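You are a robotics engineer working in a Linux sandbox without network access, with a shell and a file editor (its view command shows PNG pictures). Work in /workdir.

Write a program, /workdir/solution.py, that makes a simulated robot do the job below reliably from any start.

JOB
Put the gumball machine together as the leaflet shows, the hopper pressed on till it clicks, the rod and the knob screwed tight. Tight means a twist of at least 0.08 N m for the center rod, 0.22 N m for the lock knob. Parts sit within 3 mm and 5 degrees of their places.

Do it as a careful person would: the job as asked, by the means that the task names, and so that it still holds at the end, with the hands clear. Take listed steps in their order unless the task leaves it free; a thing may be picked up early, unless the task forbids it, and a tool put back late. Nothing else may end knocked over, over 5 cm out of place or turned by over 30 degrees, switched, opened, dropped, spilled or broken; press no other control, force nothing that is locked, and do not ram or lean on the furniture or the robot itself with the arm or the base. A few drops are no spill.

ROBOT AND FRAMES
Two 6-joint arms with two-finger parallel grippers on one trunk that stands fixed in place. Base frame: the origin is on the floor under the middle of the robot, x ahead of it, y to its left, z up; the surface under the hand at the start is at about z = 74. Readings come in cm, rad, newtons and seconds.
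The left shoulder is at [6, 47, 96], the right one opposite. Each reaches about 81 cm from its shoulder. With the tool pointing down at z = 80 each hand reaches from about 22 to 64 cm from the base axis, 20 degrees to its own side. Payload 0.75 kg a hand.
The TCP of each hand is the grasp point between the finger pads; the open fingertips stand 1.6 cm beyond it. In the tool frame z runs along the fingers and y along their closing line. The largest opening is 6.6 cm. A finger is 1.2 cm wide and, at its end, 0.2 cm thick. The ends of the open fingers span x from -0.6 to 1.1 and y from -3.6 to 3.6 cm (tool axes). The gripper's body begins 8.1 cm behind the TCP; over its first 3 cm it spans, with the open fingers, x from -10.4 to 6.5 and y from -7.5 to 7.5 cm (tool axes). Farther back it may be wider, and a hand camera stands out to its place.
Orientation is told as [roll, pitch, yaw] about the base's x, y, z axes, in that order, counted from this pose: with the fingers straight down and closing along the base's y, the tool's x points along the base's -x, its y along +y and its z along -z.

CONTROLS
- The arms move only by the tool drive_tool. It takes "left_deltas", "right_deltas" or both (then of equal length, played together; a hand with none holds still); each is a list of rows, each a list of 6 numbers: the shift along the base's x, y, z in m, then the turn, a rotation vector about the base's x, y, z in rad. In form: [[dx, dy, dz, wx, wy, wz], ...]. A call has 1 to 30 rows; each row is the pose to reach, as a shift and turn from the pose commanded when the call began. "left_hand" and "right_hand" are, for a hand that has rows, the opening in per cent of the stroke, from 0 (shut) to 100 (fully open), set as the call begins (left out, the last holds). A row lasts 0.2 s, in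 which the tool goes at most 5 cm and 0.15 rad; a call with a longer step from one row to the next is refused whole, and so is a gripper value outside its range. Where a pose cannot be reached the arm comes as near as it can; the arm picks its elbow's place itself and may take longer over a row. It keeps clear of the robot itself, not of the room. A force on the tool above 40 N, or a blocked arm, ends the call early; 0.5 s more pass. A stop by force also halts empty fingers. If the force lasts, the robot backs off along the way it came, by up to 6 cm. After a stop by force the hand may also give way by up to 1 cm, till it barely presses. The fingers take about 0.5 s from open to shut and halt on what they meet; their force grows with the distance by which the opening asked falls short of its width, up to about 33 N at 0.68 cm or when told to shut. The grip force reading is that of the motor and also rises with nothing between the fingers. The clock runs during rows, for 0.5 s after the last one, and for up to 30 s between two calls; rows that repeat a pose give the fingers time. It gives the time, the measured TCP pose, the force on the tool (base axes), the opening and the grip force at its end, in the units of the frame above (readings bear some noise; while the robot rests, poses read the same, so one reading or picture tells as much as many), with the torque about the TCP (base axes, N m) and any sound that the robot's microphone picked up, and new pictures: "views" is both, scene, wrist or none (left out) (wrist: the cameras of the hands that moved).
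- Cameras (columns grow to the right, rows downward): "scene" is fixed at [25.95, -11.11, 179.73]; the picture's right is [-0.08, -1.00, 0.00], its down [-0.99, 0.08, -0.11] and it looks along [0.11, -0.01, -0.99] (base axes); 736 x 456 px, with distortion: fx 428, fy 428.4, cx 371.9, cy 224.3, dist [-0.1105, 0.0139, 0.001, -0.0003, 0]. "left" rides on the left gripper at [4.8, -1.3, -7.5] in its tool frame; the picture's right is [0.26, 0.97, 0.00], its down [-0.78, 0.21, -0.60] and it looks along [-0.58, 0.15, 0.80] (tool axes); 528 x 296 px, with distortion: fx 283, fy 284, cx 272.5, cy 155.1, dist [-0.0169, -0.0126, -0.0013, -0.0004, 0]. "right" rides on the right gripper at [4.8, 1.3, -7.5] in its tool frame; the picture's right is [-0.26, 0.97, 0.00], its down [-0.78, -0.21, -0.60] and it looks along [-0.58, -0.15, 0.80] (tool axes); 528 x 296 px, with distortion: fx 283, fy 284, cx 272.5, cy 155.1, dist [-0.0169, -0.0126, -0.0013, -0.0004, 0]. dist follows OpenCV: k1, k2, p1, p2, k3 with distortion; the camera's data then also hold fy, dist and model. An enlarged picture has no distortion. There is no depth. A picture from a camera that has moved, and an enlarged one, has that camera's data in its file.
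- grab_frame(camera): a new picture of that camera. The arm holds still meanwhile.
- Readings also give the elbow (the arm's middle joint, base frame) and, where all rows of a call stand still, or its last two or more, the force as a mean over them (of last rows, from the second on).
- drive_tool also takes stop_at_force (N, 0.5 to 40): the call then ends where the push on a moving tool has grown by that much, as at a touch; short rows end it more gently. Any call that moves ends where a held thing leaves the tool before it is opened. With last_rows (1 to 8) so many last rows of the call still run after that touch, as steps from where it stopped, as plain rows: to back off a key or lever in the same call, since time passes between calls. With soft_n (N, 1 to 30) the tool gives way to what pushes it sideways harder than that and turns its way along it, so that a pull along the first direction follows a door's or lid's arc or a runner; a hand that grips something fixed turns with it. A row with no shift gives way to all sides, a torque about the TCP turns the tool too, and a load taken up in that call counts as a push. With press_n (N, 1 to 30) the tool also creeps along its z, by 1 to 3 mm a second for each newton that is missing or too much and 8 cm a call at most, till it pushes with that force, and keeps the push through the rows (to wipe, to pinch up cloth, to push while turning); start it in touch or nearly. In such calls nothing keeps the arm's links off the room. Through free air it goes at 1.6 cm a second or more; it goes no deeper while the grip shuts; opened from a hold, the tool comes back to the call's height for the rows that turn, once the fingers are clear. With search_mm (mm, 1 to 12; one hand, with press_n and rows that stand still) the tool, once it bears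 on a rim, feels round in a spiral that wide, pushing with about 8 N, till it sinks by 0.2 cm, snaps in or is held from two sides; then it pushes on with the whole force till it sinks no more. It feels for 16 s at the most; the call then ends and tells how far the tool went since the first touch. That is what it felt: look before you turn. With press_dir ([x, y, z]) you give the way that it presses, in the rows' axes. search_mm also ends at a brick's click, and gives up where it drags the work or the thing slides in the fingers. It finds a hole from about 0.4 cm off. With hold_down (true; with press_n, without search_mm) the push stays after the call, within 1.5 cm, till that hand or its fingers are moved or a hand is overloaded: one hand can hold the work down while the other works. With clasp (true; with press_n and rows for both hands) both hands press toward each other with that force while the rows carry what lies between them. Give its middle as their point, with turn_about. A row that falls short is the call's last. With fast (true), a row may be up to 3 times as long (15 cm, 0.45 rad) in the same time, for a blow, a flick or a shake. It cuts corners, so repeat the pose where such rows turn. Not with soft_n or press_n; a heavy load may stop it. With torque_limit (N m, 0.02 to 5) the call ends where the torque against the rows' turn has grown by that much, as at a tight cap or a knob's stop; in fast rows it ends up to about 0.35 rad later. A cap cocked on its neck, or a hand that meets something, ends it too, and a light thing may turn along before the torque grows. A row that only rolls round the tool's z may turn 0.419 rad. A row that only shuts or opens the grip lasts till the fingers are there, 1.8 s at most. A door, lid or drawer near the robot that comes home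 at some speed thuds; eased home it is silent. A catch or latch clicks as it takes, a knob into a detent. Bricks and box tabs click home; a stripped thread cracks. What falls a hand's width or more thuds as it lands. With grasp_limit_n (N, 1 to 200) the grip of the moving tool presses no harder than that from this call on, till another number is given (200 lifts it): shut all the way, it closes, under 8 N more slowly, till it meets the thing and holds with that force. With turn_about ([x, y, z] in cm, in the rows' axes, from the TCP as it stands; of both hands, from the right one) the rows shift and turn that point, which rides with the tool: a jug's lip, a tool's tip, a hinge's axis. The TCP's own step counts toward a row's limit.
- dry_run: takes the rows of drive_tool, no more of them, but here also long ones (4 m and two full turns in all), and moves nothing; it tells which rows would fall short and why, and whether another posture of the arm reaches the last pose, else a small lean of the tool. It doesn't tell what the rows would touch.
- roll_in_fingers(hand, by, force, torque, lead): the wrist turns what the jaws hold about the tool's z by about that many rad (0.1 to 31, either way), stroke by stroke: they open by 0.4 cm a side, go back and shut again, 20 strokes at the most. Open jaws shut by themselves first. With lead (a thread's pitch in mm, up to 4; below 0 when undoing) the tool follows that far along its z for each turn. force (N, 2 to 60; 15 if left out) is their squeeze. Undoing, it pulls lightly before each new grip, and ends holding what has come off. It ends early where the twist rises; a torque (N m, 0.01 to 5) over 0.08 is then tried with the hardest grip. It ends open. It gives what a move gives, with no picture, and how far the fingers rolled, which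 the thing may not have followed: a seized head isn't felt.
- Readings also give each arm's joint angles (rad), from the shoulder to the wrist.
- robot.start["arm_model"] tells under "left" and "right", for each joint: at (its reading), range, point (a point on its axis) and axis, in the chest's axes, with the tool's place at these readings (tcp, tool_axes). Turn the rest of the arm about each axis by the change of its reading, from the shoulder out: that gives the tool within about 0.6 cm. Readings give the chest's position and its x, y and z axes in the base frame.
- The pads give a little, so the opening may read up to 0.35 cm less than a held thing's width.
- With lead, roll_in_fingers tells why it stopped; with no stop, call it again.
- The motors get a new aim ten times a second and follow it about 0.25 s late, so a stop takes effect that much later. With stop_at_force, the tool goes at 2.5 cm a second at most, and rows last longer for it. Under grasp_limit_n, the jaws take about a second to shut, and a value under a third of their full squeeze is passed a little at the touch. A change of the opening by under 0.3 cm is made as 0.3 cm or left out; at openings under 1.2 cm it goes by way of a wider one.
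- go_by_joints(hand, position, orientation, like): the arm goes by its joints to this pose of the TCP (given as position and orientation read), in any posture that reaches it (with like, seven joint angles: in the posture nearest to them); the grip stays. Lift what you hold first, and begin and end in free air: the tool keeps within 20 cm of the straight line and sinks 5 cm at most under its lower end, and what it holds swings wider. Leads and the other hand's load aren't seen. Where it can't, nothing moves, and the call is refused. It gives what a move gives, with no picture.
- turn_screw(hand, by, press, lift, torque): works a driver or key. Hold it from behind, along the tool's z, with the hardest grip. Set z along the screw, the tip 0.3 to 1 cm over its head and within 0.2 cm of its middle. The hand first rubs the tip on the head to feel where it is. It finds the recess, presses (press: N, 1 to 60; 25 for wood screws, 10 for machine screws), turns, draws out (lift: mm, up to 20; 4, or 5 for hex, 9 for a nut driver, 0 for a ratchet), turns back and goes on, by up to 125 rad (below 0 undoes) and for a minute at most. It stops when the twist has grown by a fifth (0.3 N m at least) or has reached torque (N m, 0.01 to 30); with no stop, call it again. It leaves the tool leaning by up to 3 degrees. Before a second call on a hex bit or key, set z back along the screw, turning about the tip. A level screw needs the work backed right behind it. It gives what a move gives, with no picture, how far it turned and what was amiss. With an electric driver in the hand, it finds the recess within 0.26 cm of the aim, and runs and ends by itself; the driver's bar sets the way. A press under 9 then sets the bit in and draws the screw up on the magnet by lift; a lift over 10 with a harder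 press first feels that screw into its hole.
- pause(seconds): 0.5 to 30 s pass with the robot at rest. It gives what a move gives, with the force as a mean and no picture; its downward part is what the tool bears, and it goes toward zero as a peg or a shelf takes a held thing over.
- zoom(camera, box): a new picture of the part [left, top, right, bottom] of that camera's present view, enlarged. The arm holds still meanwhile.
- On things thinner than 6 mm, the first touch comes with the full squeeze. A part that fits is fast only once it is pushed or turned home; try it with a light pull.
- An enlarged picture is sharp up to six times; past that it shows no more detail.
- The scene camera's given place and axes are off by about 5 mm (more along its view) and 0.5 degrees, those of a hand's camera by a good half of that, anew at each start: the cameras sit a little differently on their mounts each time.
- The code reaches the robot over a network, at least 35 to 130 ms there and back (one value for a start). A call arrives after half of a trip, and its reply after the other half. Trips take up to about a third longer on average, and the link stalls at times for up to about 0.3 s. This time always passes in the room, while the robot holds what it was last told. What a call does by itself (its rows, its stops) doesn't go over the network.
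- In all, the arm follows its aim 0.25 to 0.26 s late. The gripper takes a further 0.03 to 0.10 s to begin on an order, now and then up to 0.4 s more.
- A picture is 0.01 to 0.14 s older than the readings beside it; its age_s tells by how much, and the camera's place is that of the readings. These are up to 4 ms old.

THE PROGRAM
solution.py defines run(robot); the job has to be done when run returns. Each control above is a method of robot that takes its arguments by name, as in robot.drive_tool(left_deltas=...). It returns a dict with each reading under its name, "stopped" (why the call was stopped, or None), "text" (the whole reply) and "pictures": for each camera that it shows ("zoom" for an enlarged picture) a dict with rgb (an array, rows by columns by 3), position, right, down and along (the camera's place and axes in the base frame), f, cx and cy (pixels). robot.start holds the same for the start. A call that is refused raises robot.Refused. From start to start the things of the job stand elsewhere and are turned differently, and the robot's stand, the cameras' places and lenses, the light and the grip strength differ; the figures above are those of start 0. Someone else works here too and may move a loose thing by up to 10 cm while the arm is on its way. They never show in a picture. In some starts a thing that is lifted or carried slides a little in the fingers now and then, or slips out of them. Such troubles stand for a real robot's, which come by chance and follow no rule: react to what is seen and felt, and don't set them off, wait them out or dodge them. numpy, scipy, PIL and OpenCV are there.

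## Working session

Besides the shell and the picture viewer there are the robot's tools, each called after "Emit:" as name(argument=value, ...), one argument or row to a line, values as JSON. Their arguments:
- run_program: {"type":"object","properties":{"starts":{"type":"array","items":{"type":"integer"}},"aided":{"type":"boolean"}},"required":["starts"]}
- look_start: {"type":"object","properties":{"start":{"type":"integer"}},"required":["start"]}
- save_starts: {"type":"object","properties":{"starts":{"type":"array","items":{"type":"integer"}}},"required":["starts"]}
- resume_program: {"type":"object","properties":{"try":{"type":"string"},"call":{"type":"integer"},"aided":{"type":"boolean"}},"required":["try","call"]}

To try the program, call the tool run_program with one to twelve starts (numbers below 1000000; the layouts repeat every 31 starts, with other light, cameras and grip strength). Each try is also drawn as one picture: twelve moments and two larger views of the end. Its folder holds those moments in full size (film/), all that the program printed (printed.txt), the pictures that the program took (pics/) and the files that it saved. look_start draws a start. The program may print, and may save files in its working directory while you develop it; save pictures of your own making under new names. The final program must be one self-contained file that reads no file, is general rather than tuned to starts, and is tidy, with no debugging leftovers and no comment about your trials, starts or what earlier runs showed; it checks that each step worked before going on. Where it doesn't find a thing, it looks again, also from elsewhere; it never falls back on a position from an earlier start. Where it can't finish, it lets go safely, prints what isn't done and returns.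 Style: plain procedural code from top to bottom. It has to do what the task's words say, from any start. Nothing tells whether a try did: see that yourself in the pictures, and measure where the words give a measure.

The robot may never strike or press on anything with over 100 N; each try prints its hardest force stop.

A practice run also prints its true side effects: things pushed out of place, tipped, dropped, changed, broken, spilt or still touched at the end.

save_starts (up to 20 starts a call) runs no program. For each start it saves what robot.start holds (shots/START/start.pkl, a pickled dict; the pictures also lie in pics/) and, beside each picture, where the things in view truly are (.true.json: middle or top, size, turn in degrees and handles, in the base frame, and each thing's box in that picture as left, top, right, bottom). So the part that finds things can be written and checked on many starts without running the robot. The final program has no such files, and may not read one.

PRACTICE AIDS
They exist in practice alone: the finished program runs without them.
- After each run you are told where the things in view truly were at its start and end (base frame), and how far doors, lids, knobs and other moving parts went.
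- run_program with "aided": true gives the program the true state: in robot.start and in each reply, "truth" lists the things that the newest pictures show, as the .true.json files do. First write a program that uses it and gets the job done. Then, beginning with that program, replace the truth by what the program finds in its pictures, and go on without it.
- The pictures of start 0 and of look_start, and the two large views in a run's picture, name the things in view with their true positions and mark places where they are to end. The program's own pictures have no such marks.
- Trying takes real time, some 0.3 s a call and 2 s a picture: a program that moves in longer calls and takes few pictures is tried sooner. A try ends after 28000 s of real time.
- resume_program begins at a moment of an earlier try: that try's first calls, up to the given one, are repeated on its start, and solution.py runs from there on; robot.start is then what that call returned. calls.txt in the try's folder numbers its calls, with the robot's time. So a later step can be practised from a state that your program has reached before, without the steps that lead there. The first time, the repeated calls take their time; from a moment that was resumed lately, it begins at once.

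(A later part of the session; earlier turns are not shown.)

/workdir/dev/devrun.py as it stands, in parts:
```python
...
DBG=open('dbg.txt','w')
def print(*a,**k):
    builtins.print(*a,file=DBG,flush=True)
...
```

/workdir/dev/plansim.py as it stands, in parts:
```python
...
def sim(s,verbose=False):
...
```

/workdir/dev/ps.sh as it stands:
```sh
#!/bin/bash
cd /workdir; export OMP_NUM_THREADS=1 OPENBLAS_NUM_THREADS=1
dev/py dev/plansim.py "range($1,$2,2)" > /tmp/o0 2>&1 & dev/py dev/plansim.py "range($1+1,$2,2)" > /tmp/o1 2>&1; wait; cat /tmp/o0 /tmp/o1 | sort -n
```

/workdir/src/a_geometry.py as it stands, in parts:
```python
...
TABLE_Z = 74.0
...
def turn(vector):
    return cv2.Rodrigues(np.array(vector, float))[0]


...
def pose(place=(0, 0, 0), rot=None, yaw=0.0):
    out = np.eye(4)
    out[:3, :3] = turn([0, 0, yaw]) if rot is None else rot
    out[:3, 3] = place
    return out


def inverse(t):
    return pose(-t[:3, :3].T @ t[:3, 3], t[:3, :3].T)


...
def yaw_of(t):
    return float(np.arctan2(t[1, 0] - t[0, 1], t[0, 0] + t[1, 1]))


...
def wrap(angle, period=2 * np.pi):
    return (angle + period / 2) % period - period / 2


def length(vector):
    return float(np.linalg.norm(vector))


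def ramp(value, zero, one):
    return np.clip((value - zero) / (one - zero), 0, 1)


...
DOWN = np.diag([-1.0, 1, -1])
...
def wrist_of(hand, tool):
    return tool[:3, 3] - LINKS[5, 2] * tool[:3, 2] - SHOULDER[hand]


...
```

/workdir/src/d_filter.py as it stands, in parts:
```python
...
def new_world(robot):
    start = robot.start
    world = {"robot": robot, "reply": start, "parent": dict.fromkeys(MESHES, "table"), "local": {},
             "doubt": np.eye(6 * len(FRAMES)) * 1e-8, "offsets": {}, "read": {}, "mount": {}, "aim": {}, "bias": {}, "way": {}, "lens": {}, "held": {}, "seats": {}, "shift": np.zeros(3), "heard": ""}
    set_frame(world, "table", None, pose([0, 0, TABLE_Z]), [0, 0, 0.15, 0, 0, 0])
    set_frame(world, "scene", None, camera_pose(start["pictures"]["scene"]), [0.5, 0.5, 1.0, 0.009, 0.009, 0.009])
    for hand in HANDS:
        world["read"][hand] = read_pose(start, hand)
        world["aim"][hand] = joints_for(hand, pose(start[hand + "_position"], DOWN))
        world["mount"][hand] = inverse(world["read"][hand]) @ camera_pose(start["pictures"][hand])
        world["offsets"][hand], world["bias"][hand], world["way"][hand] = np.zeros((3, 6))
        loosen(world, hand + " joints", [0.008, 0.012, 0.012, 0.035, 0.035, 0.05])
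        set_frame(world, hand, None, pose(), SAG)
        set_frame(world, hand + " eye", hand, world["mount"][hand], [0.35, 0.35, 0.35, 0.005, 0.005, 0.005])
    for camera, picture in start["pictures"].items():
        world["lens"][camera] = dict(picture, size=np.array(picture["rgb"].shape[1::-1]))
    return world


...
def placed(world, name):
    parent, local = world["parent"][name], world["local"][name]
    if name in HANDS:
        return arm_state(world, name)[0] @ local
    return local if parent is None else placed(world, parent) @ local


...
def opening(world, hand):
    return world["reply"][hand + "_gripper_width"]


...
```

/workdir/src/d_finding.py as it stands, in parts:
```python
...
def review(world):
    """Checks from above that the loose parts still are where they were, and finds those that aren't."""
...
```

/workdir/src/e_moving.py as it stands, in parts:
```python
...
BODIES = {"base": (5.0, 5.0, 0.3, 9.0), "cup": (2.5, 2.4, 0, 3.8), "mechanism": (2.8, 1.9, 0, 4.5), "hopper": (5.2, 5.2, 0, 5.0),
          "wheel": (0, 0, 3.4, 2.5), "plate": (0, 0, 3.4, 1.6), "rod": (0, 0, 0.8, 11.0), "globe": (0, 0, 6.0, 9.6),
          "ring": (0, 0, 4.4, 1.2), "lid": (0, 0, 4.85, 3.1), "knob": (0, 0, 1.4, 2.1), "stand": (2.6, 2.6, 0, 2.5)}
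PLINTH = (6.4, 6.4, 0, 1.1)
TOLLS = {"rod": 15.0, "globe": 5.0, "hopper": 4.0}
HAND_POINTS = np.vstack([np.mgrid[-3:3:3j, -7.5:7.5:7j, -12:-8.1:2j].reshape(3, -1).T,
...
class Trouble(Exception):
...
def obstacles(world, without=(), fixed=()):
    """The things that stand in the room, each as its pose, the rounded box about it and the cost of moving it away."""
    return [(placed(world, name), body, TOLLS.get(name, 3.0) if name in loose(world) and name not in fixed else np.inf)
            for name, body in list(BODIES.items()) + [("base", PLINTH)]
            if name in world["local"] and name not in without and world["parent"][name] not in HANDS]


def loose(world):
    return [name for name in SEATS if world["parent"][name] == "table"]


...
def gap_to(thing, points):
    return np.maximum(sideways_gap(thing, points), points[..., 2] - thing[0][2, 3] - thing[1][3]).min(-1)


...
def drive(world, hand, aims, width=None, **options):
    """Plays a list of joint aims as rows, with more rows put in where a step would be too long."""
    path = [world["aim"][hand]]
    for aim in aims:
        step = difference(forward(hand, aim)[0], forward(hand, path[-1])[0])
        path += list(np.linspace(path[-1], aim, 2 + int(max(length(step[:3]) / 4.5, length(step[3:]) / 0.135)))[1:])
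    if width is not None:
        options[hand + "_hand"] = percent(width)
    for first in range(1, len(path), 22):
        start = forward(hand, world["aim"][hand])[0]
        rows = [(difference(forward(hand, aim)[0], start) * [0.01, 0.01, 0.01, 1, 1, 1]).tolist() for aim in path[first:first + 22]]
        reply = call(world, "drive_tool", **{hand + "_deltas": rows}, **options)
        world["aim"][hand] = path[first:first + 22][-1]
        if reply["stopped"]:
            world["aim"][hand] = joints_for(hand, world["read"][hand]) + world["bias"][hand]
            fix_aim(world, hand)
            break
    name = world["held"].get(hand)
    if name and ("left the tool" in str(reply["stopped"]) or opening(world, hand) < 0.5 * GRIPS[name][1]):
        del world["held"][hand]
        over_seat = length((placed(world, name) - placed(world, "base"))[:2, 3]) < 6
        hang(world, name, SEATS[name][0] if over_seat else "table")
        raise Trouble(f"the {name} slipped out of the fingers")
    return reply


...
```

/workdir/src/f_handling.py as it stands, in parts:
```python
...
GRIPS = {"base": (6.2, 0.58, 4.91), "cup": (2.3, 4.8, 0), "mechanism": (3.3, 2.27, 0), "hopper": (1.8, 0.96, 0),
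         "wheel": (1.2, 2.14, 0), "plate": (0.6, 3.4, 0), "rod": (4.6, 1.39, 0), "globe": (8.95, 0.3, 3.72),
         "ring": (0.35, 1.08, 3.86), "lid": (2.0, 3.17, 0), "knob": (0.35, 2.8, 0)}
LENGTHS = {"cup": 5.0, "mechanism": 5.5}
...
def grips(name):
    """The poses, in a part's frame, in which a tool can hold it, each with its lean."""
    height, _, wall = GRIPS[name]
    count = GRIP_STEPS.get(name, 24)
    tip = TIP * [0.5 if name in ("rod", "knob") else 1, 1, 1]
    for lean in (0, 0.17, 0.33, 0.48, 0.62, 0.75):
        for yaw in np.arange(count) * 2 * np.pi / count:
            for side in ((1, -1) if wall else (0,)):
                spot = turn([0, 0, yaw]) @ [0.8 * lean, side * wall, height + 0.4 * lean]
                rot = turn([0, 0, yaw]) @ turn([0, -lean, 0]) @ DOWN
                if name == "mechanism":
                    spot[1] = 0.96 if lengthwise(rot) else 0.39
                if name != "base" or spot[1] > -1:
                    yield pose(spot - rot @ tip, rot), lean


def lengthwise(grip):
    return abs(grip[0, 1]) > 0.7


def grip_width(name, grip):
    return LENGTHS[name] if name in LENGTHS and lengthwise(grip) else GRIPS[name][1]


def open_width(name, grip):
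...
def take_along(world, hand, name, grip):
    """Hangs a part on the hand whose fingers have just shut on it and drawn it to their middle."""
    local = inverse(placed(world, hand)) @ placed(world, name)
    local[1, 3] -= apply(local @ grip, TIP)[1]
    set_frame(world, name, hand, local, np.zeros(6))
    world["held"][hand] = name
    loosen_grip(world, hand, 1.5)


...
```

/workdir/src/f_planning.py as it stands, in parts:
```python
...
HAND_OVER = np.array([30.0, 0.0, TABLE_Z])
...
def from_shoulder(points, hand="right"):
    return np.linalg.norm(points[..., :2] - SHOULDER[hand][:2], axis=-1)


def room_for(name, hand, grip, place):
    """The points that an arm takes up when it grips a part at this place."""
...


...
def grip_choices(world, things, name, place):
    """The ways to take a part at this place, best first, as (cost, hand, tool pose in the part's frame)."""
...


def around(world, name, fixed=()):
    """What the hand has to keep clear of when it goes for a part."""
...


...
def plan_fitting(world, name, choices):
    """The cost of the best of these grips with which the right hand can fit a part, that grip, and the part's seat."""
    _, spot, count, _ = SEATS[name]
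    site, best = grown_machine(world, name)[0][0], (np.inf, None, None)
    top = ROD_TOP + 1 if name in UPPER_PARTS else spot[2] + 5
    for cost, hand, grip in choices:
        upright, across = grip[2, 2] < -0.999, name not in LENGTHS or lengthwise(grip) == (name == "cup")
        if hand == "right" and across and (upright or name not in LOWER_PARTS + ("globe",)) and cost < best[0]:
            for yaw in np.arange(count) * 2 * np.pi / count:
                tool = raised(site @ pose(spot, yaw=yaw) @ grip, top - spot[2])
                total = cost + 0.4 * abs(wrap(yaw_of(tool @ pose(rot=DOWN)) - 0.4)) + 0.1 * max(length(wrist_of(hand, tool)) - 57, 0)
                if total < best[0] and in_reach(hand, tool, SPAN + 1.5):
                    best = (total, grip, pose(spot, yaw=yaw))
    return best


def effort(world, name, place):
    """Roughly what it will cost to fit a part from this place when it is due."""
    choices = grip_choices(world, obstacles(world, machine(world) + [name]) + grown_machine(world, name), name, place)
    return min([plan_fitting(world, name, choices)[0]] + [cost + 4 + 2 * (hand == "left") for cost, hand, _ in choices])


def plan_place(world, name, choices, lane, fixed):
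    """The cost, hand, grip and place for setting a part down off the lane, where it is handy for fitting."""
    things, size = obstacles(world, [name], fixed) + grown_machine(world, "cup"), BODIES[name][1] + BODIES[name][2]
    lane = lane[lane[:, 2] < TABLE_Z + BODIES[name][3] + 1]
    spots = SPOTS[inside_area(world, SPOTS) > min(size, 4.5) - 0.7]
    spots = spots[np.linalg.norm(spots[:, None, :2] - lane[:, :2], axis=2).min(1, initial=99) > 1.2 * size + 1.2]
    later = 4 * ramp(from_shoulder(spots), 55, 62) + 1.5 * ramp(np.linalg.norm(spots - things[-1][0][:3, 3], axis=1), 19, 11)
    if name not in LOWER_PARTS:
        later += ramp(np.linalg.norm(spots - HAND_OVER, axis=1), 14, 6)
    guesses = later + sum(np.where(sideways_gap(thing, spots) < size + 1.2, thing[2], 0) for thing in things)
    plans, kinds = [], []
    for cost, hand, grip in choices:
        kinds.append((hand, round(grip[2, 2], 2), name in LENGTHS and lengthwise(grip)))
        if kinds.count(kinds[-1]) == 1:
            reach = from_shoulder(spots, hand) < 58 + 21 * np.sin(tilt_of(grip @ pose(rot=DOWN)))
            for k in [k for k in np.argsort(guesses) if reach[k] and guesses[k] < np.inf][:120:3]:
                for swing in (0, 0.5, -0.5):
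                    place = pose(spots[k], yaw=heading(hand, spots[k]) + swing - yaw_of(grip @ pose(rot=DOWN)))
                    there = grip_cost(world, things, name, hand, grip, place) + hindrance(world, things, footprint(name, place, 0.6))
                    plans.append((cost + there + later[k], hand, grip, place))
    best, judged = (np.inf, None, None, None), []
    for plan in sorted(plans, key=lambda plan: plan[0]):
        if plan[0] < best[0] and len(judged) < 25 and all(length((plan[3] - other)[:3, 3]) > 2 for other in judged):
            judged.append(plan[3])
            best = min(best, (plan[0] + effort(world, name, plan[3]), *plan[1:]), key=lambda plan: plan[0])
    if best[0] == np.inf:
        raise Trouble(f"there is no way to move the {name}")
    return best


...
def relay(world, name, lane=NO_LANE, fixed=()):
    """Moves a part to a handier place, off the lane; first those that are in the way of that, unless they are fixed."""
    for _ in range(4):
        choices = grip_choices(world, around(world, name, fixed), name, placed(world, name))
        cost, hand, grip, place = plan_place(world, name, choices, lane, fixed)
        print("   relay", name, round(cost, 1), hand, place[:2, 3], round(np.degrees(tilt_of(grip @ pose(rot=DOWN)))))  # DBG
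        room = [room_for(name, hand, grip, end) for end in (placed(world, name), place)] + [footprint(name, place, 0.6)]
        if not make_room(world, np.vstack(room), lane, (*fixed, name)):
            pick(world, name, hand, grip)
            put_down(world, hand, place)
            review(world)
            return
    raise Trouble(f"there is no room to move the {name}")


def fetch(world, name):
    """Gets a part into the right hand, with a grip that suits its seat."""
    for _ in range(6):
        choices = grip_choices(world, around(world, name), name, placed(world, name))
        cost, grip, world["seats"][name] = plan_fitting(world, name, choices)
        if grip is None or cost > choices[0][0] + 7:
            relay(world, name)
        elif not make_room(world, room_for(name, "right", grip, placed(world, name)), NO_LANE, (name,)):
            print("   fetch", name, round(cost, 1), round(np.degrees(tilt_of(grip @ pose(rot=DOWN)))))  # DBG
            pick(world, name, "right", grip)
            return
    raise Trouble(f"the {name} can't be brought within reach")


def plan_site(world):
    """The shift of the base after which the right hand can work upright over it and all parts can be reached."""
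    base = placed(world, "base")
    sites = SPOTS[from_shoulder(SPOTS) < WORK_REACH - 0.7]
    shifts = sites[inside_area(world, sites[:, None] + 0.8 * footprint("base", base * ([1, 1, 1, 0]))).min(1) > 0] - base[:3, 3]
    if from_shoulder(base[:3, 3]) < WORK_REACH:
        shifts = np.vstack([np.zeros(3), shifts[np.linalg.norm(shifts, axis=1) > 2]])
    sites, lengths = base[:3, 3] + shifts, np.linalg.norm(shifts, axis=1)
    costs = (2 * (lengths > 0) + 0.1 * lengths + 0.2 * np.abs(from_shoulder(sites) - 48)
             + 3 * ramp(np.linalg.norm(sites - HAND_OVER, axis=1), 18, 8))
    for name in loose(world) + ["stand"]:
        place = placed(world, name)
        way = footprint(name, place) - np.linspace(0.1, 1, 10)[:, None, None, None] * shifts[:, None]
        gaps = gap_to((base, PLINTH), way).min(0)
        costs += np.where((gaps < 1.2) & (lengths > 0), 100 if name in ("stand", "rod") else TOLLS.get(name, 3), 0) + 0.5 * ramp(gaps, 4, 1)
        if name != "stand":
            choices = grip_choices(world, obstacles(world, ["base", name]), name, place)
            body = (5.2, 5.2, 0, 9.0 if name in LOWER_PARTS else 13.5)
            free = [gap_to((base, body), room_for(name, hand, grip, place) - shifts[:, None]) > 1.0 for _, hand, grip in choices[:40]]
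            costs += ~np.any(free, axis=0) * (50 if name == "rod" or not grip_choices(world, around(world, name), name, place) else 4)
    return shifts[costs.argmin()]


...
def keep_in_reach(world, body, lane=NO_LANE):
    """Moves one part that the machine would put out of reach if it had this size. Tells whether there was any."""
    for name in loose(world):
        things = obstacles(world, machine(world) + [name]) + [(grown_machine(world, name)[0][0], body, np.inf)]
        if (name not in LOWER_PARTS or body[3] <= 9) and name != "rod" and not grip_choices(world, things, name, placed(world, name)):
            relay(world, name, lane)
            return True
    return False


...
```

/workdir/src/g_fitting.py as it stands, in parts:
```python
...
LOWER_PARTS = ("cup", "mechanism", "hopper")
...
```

View /tmp/a.png

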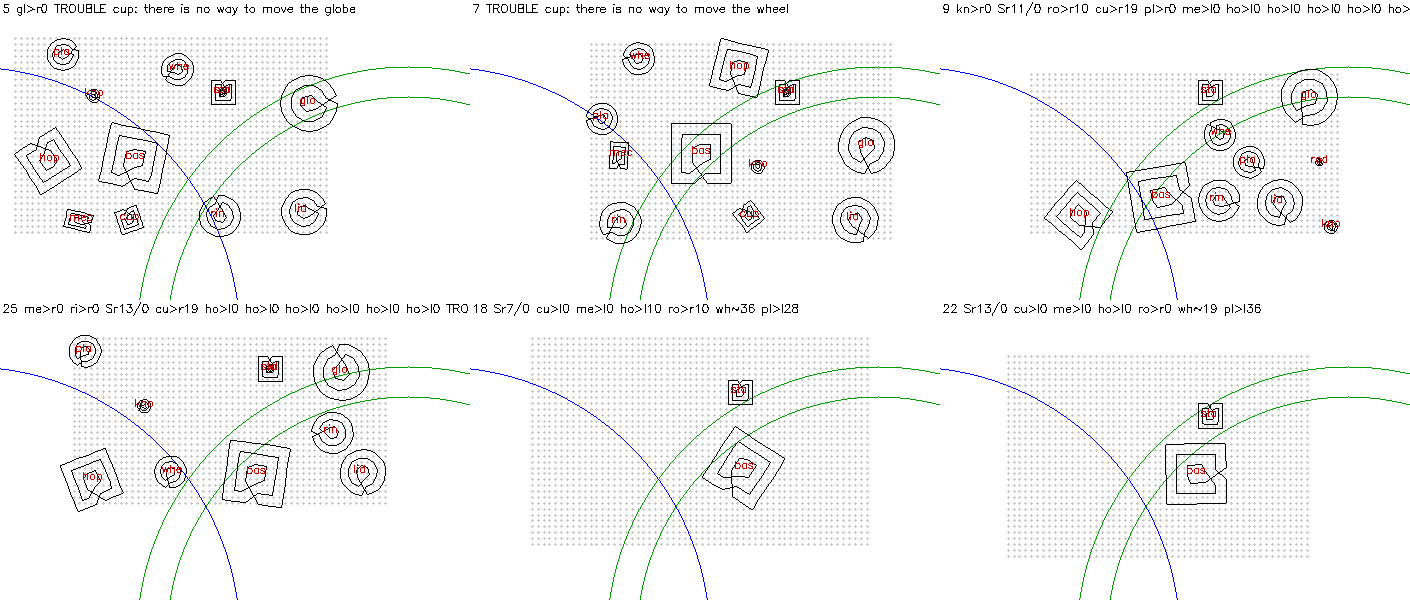

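```bash
cd /workdir; python3 - <<'EOF'
p='src/e_moving.py'; s=open(p).read()
s=s.replace('TOLLS = {"rod": 15.0, "globe": 5.0, "hopper": 4.0}','TOLLS = dict.fromkeys(BODIES, 5.0) | {"rod": 20.0, "globe": 8.0, "hopper": 7.0}')
s=s.replace('TOLLS.get(name, 3.0) if name in loose(world) and name not in fixed else np.inf','TOLLS[name] if name in loose(world) and name not in (*fixed, *world["stuck"]) else np.inf')
s=s.replace('opening(world, hand) < 0.5 * GRIPS[name][1])','opening(world, hand) < 0.5 * world["width"])')
open(p,'w').write(s)
p='src/d_filter.py'; s=open(p).read()
s=s.replace('"shift": np.zeros(3), ','"shift": np.zeros(3), "stuck": set(), '); open(p,'w').write(s)
p='src/f_handling.py'; s=open(p).read()
s=s.replace("(0, 0.17, 0.33, 0.48, 0.62, 0.75):","(0, 0.17, 0.33, 0.48, 0.62, 0.75, 0.88):")
s=s.replace("for side in ((1, -1) if wall else (0,)):\n                spot = turn([0, 0, yaw]) @ [0.8 * lean, side * wall,","for side in ((0, 2.35, -2.35) if name == \"cup\" else (wall, -wall) if wall else (0,)):\n                spot = turn([0, 0, yaw]) @ [0.8 * lean, side,")
s=s.replace('''def grip_width(name, grip):
''','''def grip_width(name, grip):
    if name == "cup" and abs(inverse(grip)[1, 3]) > 1:
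        return 0.21
''')
s=s.replace('''    world["held"][hand] = name
''','''    world["held"][hand], world["width"] = name, opening(world, hand)
''')
open(p,'w').write(s)
p='src/f_planning.py'; s=open(p).read()
s=s.replace('''        upright, across = grip[2, 2] < -0.999, name not in LENGTHS or lengthwise(grip) == (name == "cup")
''','''        upright, across = grip[2, 2] < -0.999, name not in LENGTHS or grip_width(name, grip) in (LENGTHS["cup"], GRIPS["mechanism"][1])
''')
s=s.replace('[cost + 4 + 2 * (hand == "left") for cost, hand, _ in choices])','[cost + (4 if hand == "right" else leftover) for cost, hand, _ in choices])')
s=s.replace('''def effort(world, name, place):
    """Roughly what it will cost to fit a part from this place when it is due."""''','''def effort(world, name, place, leftover):
    """Roughly what it will cost to fit a part from this place, given the cost of having the left hand pass it on."""''')
s=s.replace("effort(world, name, plan[3]), *plan[1:])","effort(world, name, plan[3], 6 if len(lane) else 30), *plan[1:])")
s=s.replace('''    lane = lane[lane[:, 2] < TABLE_Z + BODIES[name][3] + 1]
''','''    low = lane[lane[:, 2] < TABLE_Z + BODIES[name][3] + 1]
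''').replace("spots[:, None, :2] - lane[:, :2]","spots[:, None, :2] - low[:, :2]")
s=s.replace("later = 4 * ramp(from_shoulder(spots), 55, 62) +","later = 3 * ramp(from_shoulder(spots), 55, 62) + 6 * ramp(from_shoulder(spots), 66, 74) * (not len(lane)) +")
s=s.replace("name in LENGTHS and lengthwise(grip)))","grip_width(name, grip)))")
s=s.replace('''    if best[0] == np.inf:
        raise Trouble(f"there is no way to move the {name}")
    return best
''','''    return best
''')
s=s.replace('''    for _ in range(4):
        choices = grip_choices(world, around(world, name, fixed), name, placed(world, name))
        cost, hand, grip, place = plan_place(world, name, choices, lane, fixed)
''','''    for _ in range(6):
        choices = grip_choices(world, around(world, name, fixed), name, placed(world, name))
        cost, hand, grip, place = plan_place(world, name, choices, lane, fixed)
        if cost == np.inf:
            break
''')
s=s.replace('''            review(world)
            return
    raise Trouble(f"there is no room to move the {name}")
''','''            review(world)
            world["stuck"].clear()
            return
    print("   stuck", name)  # DBG
    world["stuck"].add(name)
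''')
s=s.replace('''    """Moves a part to a handier place, off the lane; first those that are in the way of that, unless they are fixed."""''','''    """Moves a part to a handier place off the lane, after those that are in the way of that, or notes that it is stuck."""''')
s=s.replace("if grip is None or cost > choices[0][0] + 7:","if grip is None or cost > choices[0][0] + 7 and name not in world[\"stuck\"]:")
s=s.replace('''        costs += np.where((gaps < 1.2) & (lengths > 0), 100 if name in ("stand", "rod") else TOLLS.get(name, 3), 0) + 0.5 * ramp(gaps, 4, 1)
''','''        toll = 100 if name in ("stand", "rod", *world["stuck"]) else TOLLS[name]
        costs += np.where((gaps < 1.2) & (lengths > 0), toll, 0) + 0.5 * ramp(gaps, 4, 1)
''')
a=s.index('            free = [gap_to'); b=s.index('    return shifts[costs.argmin()]')
s=s[:a]+'''            now = grip_choices(world, around(world, name), name, place)
            least = np.full(len(shifts), now[0][0] + 8 if now and name != "rod" else 50)
            for cost, hand, grip in choices[:40]:
                free = gap_to((base, body), room_for(name, hand, grip, place) - shifts[:, None]) > 1.0
                least[free] = np.minimum(least[free], cost + 4 * (hand == "left"))
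            costs += least
'''+s[b:]
s=s.replace("least = np.full(len(shifts), now[0][0] + 8 if now and name != \"rod\" else 50)","least = np.full(len(shifts), now[0][0] + 8 if now and name != \"rod\" else 50.0)")
s=s.replace('''        if (name not in LOWER_PARTS or body[3] <= 9) and name != "rod" and not grip_choices(world, things, name, placed(world, name)):
            relay(world, name, lane)
            return True''','''        if (name not in LOWER_PARTS or body[3] <= 9) and name not in ("rod", *world["stuck"]):
            if not grip_choices(world, things, name, placed(world, name)):
                relay(world, name, lane)
                return True''')
s=s.replace("3 * ramp(np.linalg.norm(sites - HAND_OVER, axis=1), 18, 8)","8 * ramp(np.linalg.norm(sites - HAND_OVER, axis=1), 17, 8)")
open(p,'w').write(s)
EOF
dev/ps.sh 0 31
```

```text
0 me>l0 ho>l10 wh>l43 wh~36 pl>l10 kn~36 [ 42. -12.] 10s
1 wh>r0 Sr12/0 me>l0 ho>l10 pl>l0 kn>l19 [ 45. -18.] 20s
2 Sr8/0 cu>r0 me>l0 ho>l0 pl>l36 kn~36 [ 46. -16.] 16s
3 Sr8/0 ho>l0 wh~43 pl>l19 kn~28 [ 45. -18.] 11s
4 Sr7/0 cu>l0 me>l0 ho>l0 wh>l0 pl~28 kn~28 [ 41. -13.] 16s
5 gl>r0 ri>l0 Sr25/27 cu>l0 me>l0 ho>l0 wh>l43 wh~19 pl>l28 ro~19 ri>l0 kn>l0 [ 41. -13.] 22s
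6 Sr9/0 me>l0 ho>l0 wh~50 pl>l10 ro~10 kn~19 [ 44. -17.] 13s
7 Sr12/0 me>r28 ho>r19 wh>l50 pl>l10 pl~19 ri~10 [34. -7.] 14s
8 Sr4/0 me>l0 ho>l0 wh~36 pl>l10 kn~36 [ 45. -20.] 14s
9 wh>r0 ri>r0 Sr10/0 cu>r28 me>l0 ho>l0 ho>l0 ho>l0 ho>l0 ho>l0 ho>l0 TROUBLE hopper: the hopper can't be brought within reach [ 41. -13.] 38s
10 Sr4/0 me>r19 ho>l0 pl>l36 [ 45. -20.] 13s
11 cu>r10 me>l0 Sl27/35 Sr6/0 ho>l0 pl>l0 ro~19 kn~19 [ 44. -17.] 27s
12 Sr3/0 cu>r0 me>l0 ho>l19 wh~36 pl~19 [ 44. -16.] 16s
13 wh>r0 Sr8/9 cu>l0 me>l0 pl~36 kn~36 [ 46. -16.] 24s
14 Sr6/0 me>l19 ho>l0 wh~19 pl~10 kn~19 [ 44. -17.] 14s
15 kn>r0 Sr12/0 cu>l0 me>l0 ho>l0 wh~43 pl~36 [ 41. -14.] 21s
16 ri>r10 Sr20/18 cu>l28 me>l0 ho>l0 wh~43 pl>l19 ro~19 [ 41. -14.] 15s
17 Sr4/0 cu>l0 me>l0 ho>l10 wh~19 pl>l19 kn>l19 [ 40. -13.] 16s
18 Sr10/0 cu>l0 me>l0 ho>l10 wh~50 pl>l28 ro~10 [ 41. -21.] 16s
19 Sr4/0 ho>l0 wh>l36 pl~28 [ 44. -13.] 10s
20 me>l0 ho>r19 kn>r0 ho>l0 wh~36 pl>l0 [ 41. -13.] 15s
21 ri>r0 Sr11/0 cu>l0 me>l0 ho>l0 wh~28 pl>l19 ro~10 kn>l28 [ 41. -13.] 16s
22 Sr16/0 cu>l0 me>l0 ho>l0 wh~19 pl>l28 [ 41. -17.] 16s
23 ri>r0 Sr8/0 cu>l0 ho>l0 wh~43 pl>l10 ro~10 kn~36 [ 42. -16.] 19s
24 Sr4/0 me>l0 wh~36 pl>l0 ri~36 [ 42. -16.] 12s
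25 me>r0 ri>r0 Sr13/0 cu>r19 ho>l0 ho>l0 ho>l0 ho>l0 ho>l0 ho>l0 TROUBLE hopper: the hopper can't be brought within reach [ 41. -14.] 32s
26 Sr6/0 me>l0 pl>l19 [ 31. -17.] 14s
27 ri>r0 Sr7/0 cu>l0 me>l0 li>r0 ho>r28 wh>l0 wh~19 ro~10 kn>l28 [ 42. -12.] 20s
28 ri>r0 Sl18/9 Sr9/0 cu>l0 me>l0 ho>l0 wh>l0 pl>l0 kn>r28 [ 40. -14.] 25s
29 ri>r10 Sr24/0 cu>l0 me>l19 ho>l0 wh~28 pl>l28 ro~10 kn~10 [ 44. -18.] 16s
30 li>r28 kn>r0 Sr25/9 cu>l0 ho>l0 wh>l0 ro>r10 pl~28 li~28 [ 45. -23.] 19s
```

```bash
cd /workdir; cat > /tmp/m.py <<'EOF'
from plansim import *
for s in (25,9):
    log,w=sim(s); builtins.print({n:placed(w,n)[:2,3].round() for n in loose(w)})
    e=load.effort
    def eff(w,n,p,l):
        v=e(w,n,p,l); builtins.print(p[:2,3].round(),round(v,1),end='; '); return v
    load.effort=eff
    ch=grip_choices(w,around(w,'hopper'),'hopper',placed(w,'hopper')); builtins.print(plan_place(w,'hopper',ch,NO_LANE,())[:2]); load.effort=e
EOF
dev/py /tmp/m.py
```

```text
{'hopper': array([38., 14.]), 'wheel': array([41.,  4.]), 'plate': array([67., 22.]), 'rod': array([ 63., -18.]), 'globe': array([ 63., -33.]), 'ring': array([ 51., -31.]), 'lid': array([ 41., -37.]), 'knob': array([55.,  9.])}
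[38. 14.] 6.3; [51.  0.] 5.7; [41. 14.] 6.5; [54. -2.] 6.0; [51. -2.] 6.4; [54.  0.] 6.2; [38. 17.] 6.8; [38. 10.] 6.3; [45. 14.] 7.4; [56. -2.] 6.6; [41. 18.] 7.4; [40. 20.] 30.0; [45. 18.] 30.0; [42. 20.] 30.0; [50. 20.] 30.0; [50. 18.] 30.0; [47. 18.] 30.0; [52. 20.] 30.0; [40.  8.] 10.3; [57. -6.] 5.7; [60. -7.] 6.1; [54. 18.] 30.0; [56. 20.] 30.1; [60. -4.] 6.1; [47. 13.] 7.5; (np.float64(12.40844082357116), 'left')
{'hopper': array([46.,  6.]), 'wheel': array([ 45., -42.]), 'plate': array([32.,  7.]), 'rod': array([ 58., -18.]), 'globe': array([ 57., -39.]), 'ring': array([ 47., -31.]), 'lid': array([ 35., -32.]), 'knob': array([30., -1.])}
[46.  6.] 5.6; [44.  8.] 5.7; [44.  4.] 5.3; [46.  3.] 5.7; [48.  3.] 6.1; [44.  2.] 5.5; [47.  8.] 6.0; [51.  2.] 6.6; [42. 12.] 6.1; [45. 12.] 6.3; [54. -1.] 6.6; [51.  6.] 6.5; [47. 10.] 6.4; [35. 17.] 6.2; [32. 17.] 6.1; [41. 16.] 6.8; [50.  9.] 6.4; [57. -6.] 5.8; [44. 14.] 6.9; [56. -3.] 6.6; [48.  6.] 5.9; [55.  2.] 6.5; [41.  8.] 5.5; [40.  3.] 4.9; [56. -8.] 6.1; (np.float64(9.242983582887028), 'left')
```

```bash
cd /workdir; python3 - <<'EOF'
p='src/f_planning.py'; s=open(p).read()
s=s.replace('name not in LOWER_PARTS + ("globe",))','name not in ("cup", "mechanism", "globe"))')
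s=s.replace('''def effort(world, name, place, leftover):
    """Roughly what it will cost to fit a part from this place, given the cost of having the left hand pass it on."""''','''def effort(world, name, place, passes):
    """Roughly what it will cost to fit a part from this place, given the cost of having each hand pass it on."""''')
s=s.replace('[cost + (4 if hand == "right" else leftover) for cost, hand, _ in choices])','[cost + passes[hand] for cost, hand, _ in choices])')
s=s.replace("effort(world, name, plan[3], 6 if len(lane) else 30)","effort(world, name, plan[3], passes)")
s=s.replace('''    best, judged = (np.inf, None, None, None), []
''','''    best, judged = (np.inf, None, None, None), []
    passes = {"left": 6, "right": 4} if len(lane) or fixed else {"left": 40, "right": 30 if "right" in [kind[0] for kind in kinds] else 4}
''')
s=s.replace("total = cost + 0.4 * abs(wrap(yaw_of(tool @ pose(rot=DOWN)) - 0.4)) + 0.1 * max(length(wrist_of(hand, tool)) - 57, 0)",
"total = (cost + 0.4 * abs(wrap(yaw_of(tool @ pose(rot=DOWN)) - 0.4)) + 0.1 * max(length(wrist_of(hand, tool)) - 57, 0)\n                         + 2 * (name == \"hopper\" and not upright))")
open(p,'w').write(s)
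EOF
dev/ps.sh 0 71 | cut -c1-150
```

```text
Still running in the background as job /tmp/bash_jobs.1000/c8ba049f41c4 (pid 5668).
```

```bash
cd /workdir; cat /tmp/bash_jobs.1000/c8ba049f41c4/stdout | tail -80 | cut -c1-200; wc -l src/*.py dev/*.py
```

```text
0 me>l0 ho~19 wh>l43 wh~36 pl>l10 kn~36 [ 42. -12.] 7s
1 wh>r0 Sr12/0 me>l0 ho~19 pl>l0 kn>l19 [ 45. -18.] 17s
2 Sr8/0 cu>r0 me>l0 ho~36 pl>l36 kn~36 [ 46. -16.] 14s
3 Sr8/0 ho~28 wh~43 pl>l19 kn~28 [ 45. -18.] 8s
4 Sr7/0 cu>l0 me>l0 ho~19 wh>l0 pl~28 kn~28 [ 41. -13.] 14s
5 gl>r0 ri>l0 Sr25/27 cu>l0 me>l0 ho>l0 wh>l43 wh~19 pl>l28 ro~19 ri>l0 kn>l0 [ 41. -13.] 20s
6 Sr9/0 me>l0 ho>l0 wh~50 pl>l10 ro~10 kn~19 [ 44. -17.] 12s
7 Sr12/0 me>r28 ho~19 wh>l50 pl>l10 pl~19 ri~10 [34. -7.] 13s
8 Sr4/0 me>l0 ho~28 wh~36 pl>l10 kn~36 [ 45. -20.] 12s
9 wh>r0 ri>r0 Sr10/0 cu>r28 me>l0 ho>l0 ho~19 wh~10 pl~10 ro~10 [ 41. -13.] 23s
10 Sr4/0 me>r19 ho~19 pl>l36 [ 45. -20.] 11s
11 cu>r10 me>l0 Sl27/35 Sr6/0 ho>l0 pl>l0 ro~19 kn~19 [ 44. -17.] 29s
12 Sr3/0 cu>r0 me>l0 ho>l19 wh~36 pl~19 [ 44. -16.] 17s
13 wh>r0 Sr8/9 cu>l0 me>l0 pl~36 kn~36 [ 46. -16.] 25s
14 Sr6/0 me>l19 ho~19 wh~19 pl~10 kn~19 [ 44. -17.] 13s
15 kn>r0 Sr12/0 cu>l0 me>l0 ho>l0 wh~43 pl~36 [ 41. -14.] 22s
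16 ri>r10 Sr20/18 cu>l28 me>l0 ho>l0 wh~43 pl>l19 ro~19 [ 41. -14.] 15s
17 Sr4/0 cu>l0 me>l0 ho~36 wh~19 pl>l19 kn>l19 [ 40. -13.] 14s
18 Sr10/0 cu>l0 me>l0 ho>l10 wh~50 pl>l28 ro~10 [ 41. -21.] 17s
19 Sr4/0 ho~28 wh>l36 pl~28 [ 44. -13.] 9s
20 me>l0 ho~19 wh~36 pl>l0 [ 41. -13.] 9s
21 ri>r0 Sr11/0 cu>l0 me>l0 ho~43 wh~28 pl>l19 ro~10 kn>l28 [ 41. -13.] 15s
22 Sr16/0 cu>l0 me>l0 ho>l0 wh~19 pl>l28 [ 41. -17.] 17s
23 ri>r0 Sr8/0 cu>l0 ho~36 wh~43 pl>l10 ro~10 kn~36 [ 42. -16.] 18s
24 Sr4/0 me>l0 wh~36 pl>l0 ri~36 [ 42. -16.] 13s
25 me>r0 ri>r0 Sr13/0 cu>r19 ho~50 wh~10 pl>l28 ro~19 kn>l10 [ 41. -14.] 18s
26 Sr6/0 me>l0 pl>l19 [ 31. -17.] 14s
27 ri>r0 Sr7/0 cu>l0 me>l0 ho~28 wh>l0 wh~19 ro~10 kn>l28 [ 42. -12.] 19s
28 ri>r0 Sl18/9 Sr9/0 cu>l0 me>l0 ho~28 wh>l0 pl>l0 kn>r28 [ 40. -14.] 25s
29 ri>r10 Sr24/0 cu>l0 me>l19 ho>l0 wh~28 pl>l28 ro~10 kn~10 [ 44. -18.] 19s
30 li>r28 kn>r0 Sr25/9 cu>l0 ho>l0 wh>l0 ro>r10 pl~28 li~28 [ 45. -23.] 19s
31 Sr4/0 me>l10 ho~10 wh>l10 pl~43 gl>r0 kn>r36 [ 46. -16.] 19s
32 cu>l0 ho>l0 wh~36 pl~10 kn>l19 [ 40. -14.] 11s
33 Sr4/0 cu>l10 ho>l19 wh~28 [ 45. -18.] 15s
34 kn>r0 Sr8/0 cu>r19 me>l0 ho>l19 ho~19 wh~28 [ 36. -16.] 17s
35 Sr4/0 cu>l0 me>l28 ho>l0 ho~19 wh~19 pl>l36 kn~28 [ 37. -11.] 18s
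36 ri>l19 Sr15/9 cu>l0 me>l10 ho>l0 wh>l10 pl~28 ro~19 ri~19 kn>l28 [ 41. -13.] 18s
37 ri>r0 Sr13/0 cu>l0 me>l19 ho>l0 pl>l0 ro~10 kn~36 [ 44. -13.] 22s
38 me>r19 ho~43 wh~36 kn~19 [ 47. -21.] 7s
39 Sr4/0 cu>r0 me>r0 ho~50 wh~36 pl~28 [ 44. -17.] 14s
40 Sr5/0 cu>l19 me>l0 ho~28 wh>l0 wh~19 pl>l0 pl~19 ro~10 [36. -7.] 15s
41 ri>r10 Sr15/0 cu>l10 me>l28 ho~28 wh>l36 [ 47. -22.] 18s
42 cu>r0 cu>r0 li>r0 kn>r0 Sl26/27 me>l0 ho>l0 pl~36 ro~19 ri>l0 [ 41. -13.] 28s
43 cu>r0 Sr11/0 ho>l0 wh~19 [ 44. -16.] 23s
44 cu>l0 me>l0 ho>l0 kn~43 [ 34. -21.] 14s
45 Sr2/0 cu>l0 me>r10 ho~36 pl~19 [ 44. -13.] 17s
46 ri>r0 kn>r10 Sl24/35 cu>l0 me>l0 ho>l0 wh>l36 [ 38. -14.] 28s
47 me>r10 gl>r0 Sl19/18 cu>l10 cu>r0 ho>l0 ho~19 wh>l0 wh~19 pl~36 ro~19 li~19 kn>l28 [ 40. -10.] 28s
48 ri>r0 Sr18/0 cu>r19 ho~36 pl>l0 kn~28 [ 41. -22.] 22s
49 Sr7/0 cu>l0 me>l0 ho>l0 ho~28 wh>l36 wh~19 pl~19 ro~10 kn~43 [38. -8.] 14s
50 Sr2/0 cu>l19 cu>r0 me>r28 ho~10 wh~28 ri>l0 ri~19 [36. -8.] 17s
51 Sr7/0 me>l0 ho>l0 pl~43 kn~36 [ 37. -12.] 12s
52 Sr14/0 cu>l0 me>l10 ho>l19 wh~10 pl~43 ro~10 kn~43 [ 44. -17.] 16s
53 Sr11/0 cu>l0 me>r19 ho>l0 wh~36 pl~28 kn~10 [ 28. -12.] 16s
54 Sr6/0 cu>l0 me>l0 pl>r0 ho>l0 ro>r10 wh~36 kn~36 [ 42. -12.] 17s
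55 kn>r0 ri>r0 Sl17/0 me>l0 ho>l36 wh~28 pl>l0 pl~19 [34. -4.] 25s
56 li>r0 Sr7/0 cu>r19 me>l0 ho>l19 wh>l19 pl>l28 ro~19 ri~19 kn~36 [ 46. -23.] 14s
57 ho~19 pl~28 [ 46. -17.] 7s
58 ri>r0 Sr11/0 cu>l0 me>r19 ho>l28 wh~36 pl>l0 ro~10 kn~19 [38. -8.] 18s
59 pl>r10 Sl15/0 cu>r0 me>l0 ho>l0 wh>l0 wh~19 kn~28 [34. -4.] 21s
60 Sr3/0 cu>l0 me>r19 ho~50 wh>l43 kn>r28 ro~10 [ 41. -17.] 13s
61 wh>r0 Sr14/0 cu>l0 me>r19 ho>l0 pl>l19 ro~10 ri~19 kn~19 [ 40. -13.] 16s
62 ri>r0 Sr10/0 cu>r28 me>r28 ho~50 pl~36 kn~28 [ 40. -12.] 19s
63 me>r0 Sr11/0 ho~36 pl>l19 kn~36 [ 41. -13.] 17s
64 ri>r0 Sr6/0 cu>l10 ho~36 wh~19 pl~10 kn~10 [ 41. -14.] 19s
65 Sr4/0 ho~10 wh>l19 pl~10 [ 34. -17.] 13s
66 Sr7/0 ho>l0 wh>l19 pl~19 ri~36 kn>l36 [ 41. -12.] 12s
67 ri>l10 kn>l0 gl>r10 Sr18/0 cu>l19 me>l10 ho>l19 pl>l19 ro~19 ri>l10 [ 48. -22.] 24s
68 wh>r0 kn>r0 Sr24/0 cu>l10 me>l10 ho>l28 pl>l0 ro~10 [ 44. -22.] 22s
69 cu>r0 li>r0 Sr9/0 me>l0 ho~50 wh~19 kn~19 [ 45. -23.] 21s
70 Sr6/0 me>r10 ho~28 pl~28 [ 44. -17.] 15s
   169 src/a_geometry.py
    88 src/b_parts.py
   224 src/c_pictures.py
   185 src/d_filter.py
   155 src/d_finding.py
   227 src/e_moving.py
   145 src/f_handling.py
   247 src/f_planning.py
   162 src/g_fitting.py
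    59 src/h_screwing.py
    61 src/i_main.py
    15 dev/an3.py
    18 dev/an3b.py
    26 dev/an3c.py
    10 dev/an4.py
    12 dev/an4b.py
    10 dev/an5.py
    69 dev/cal.py
    20 dev/colstat.py
    62 dev/devrun.py
     6 dev/ds.py
    25 dev/e1.py
    23 dev/e2.py
    26 dev/e3.py
    15 dev/e4.py
    27 dev/e5.py
    12 dev/e6.py
     5 dev/fd.py
    23 dev/fingfit.py
    37 dev/fingfit2.py
    47 dev/fingfit3.py
    36 dev/kin.py
    60 dev/lib0.py
    42 dev/load.py
    15 dev/mont.py
    38 dev/plansim.py
    15 dev/planview.py
    11 dev/plot.py
    53 dev/shapefit.py
    57 dev/shapes.py
    26 dev/t1.py
    12 dev/t2.py
    12 dev/truth.py
   228 dev/vis.py
    15 dev/x1.py
    23 dev/x10.py
     7 dev/x11.py
    20 dev/x12.py
    10 dev/x13.py
    10 dev/x14.py
    12 dev/x15.py
    22 dev/x2.py
    50 dev/x3.py
    28 dev/x4.py
    17 dev/x5.py
     6 dev/x6.py
     8 dev/x7.py
    23 dev/x8.py
    17 dev/x9.py
    30 dev/xlib.py
    32 dev/xlib2.py
    35 dev/xlib3.py
    16 dev/xlib4.py
  3196 total
```

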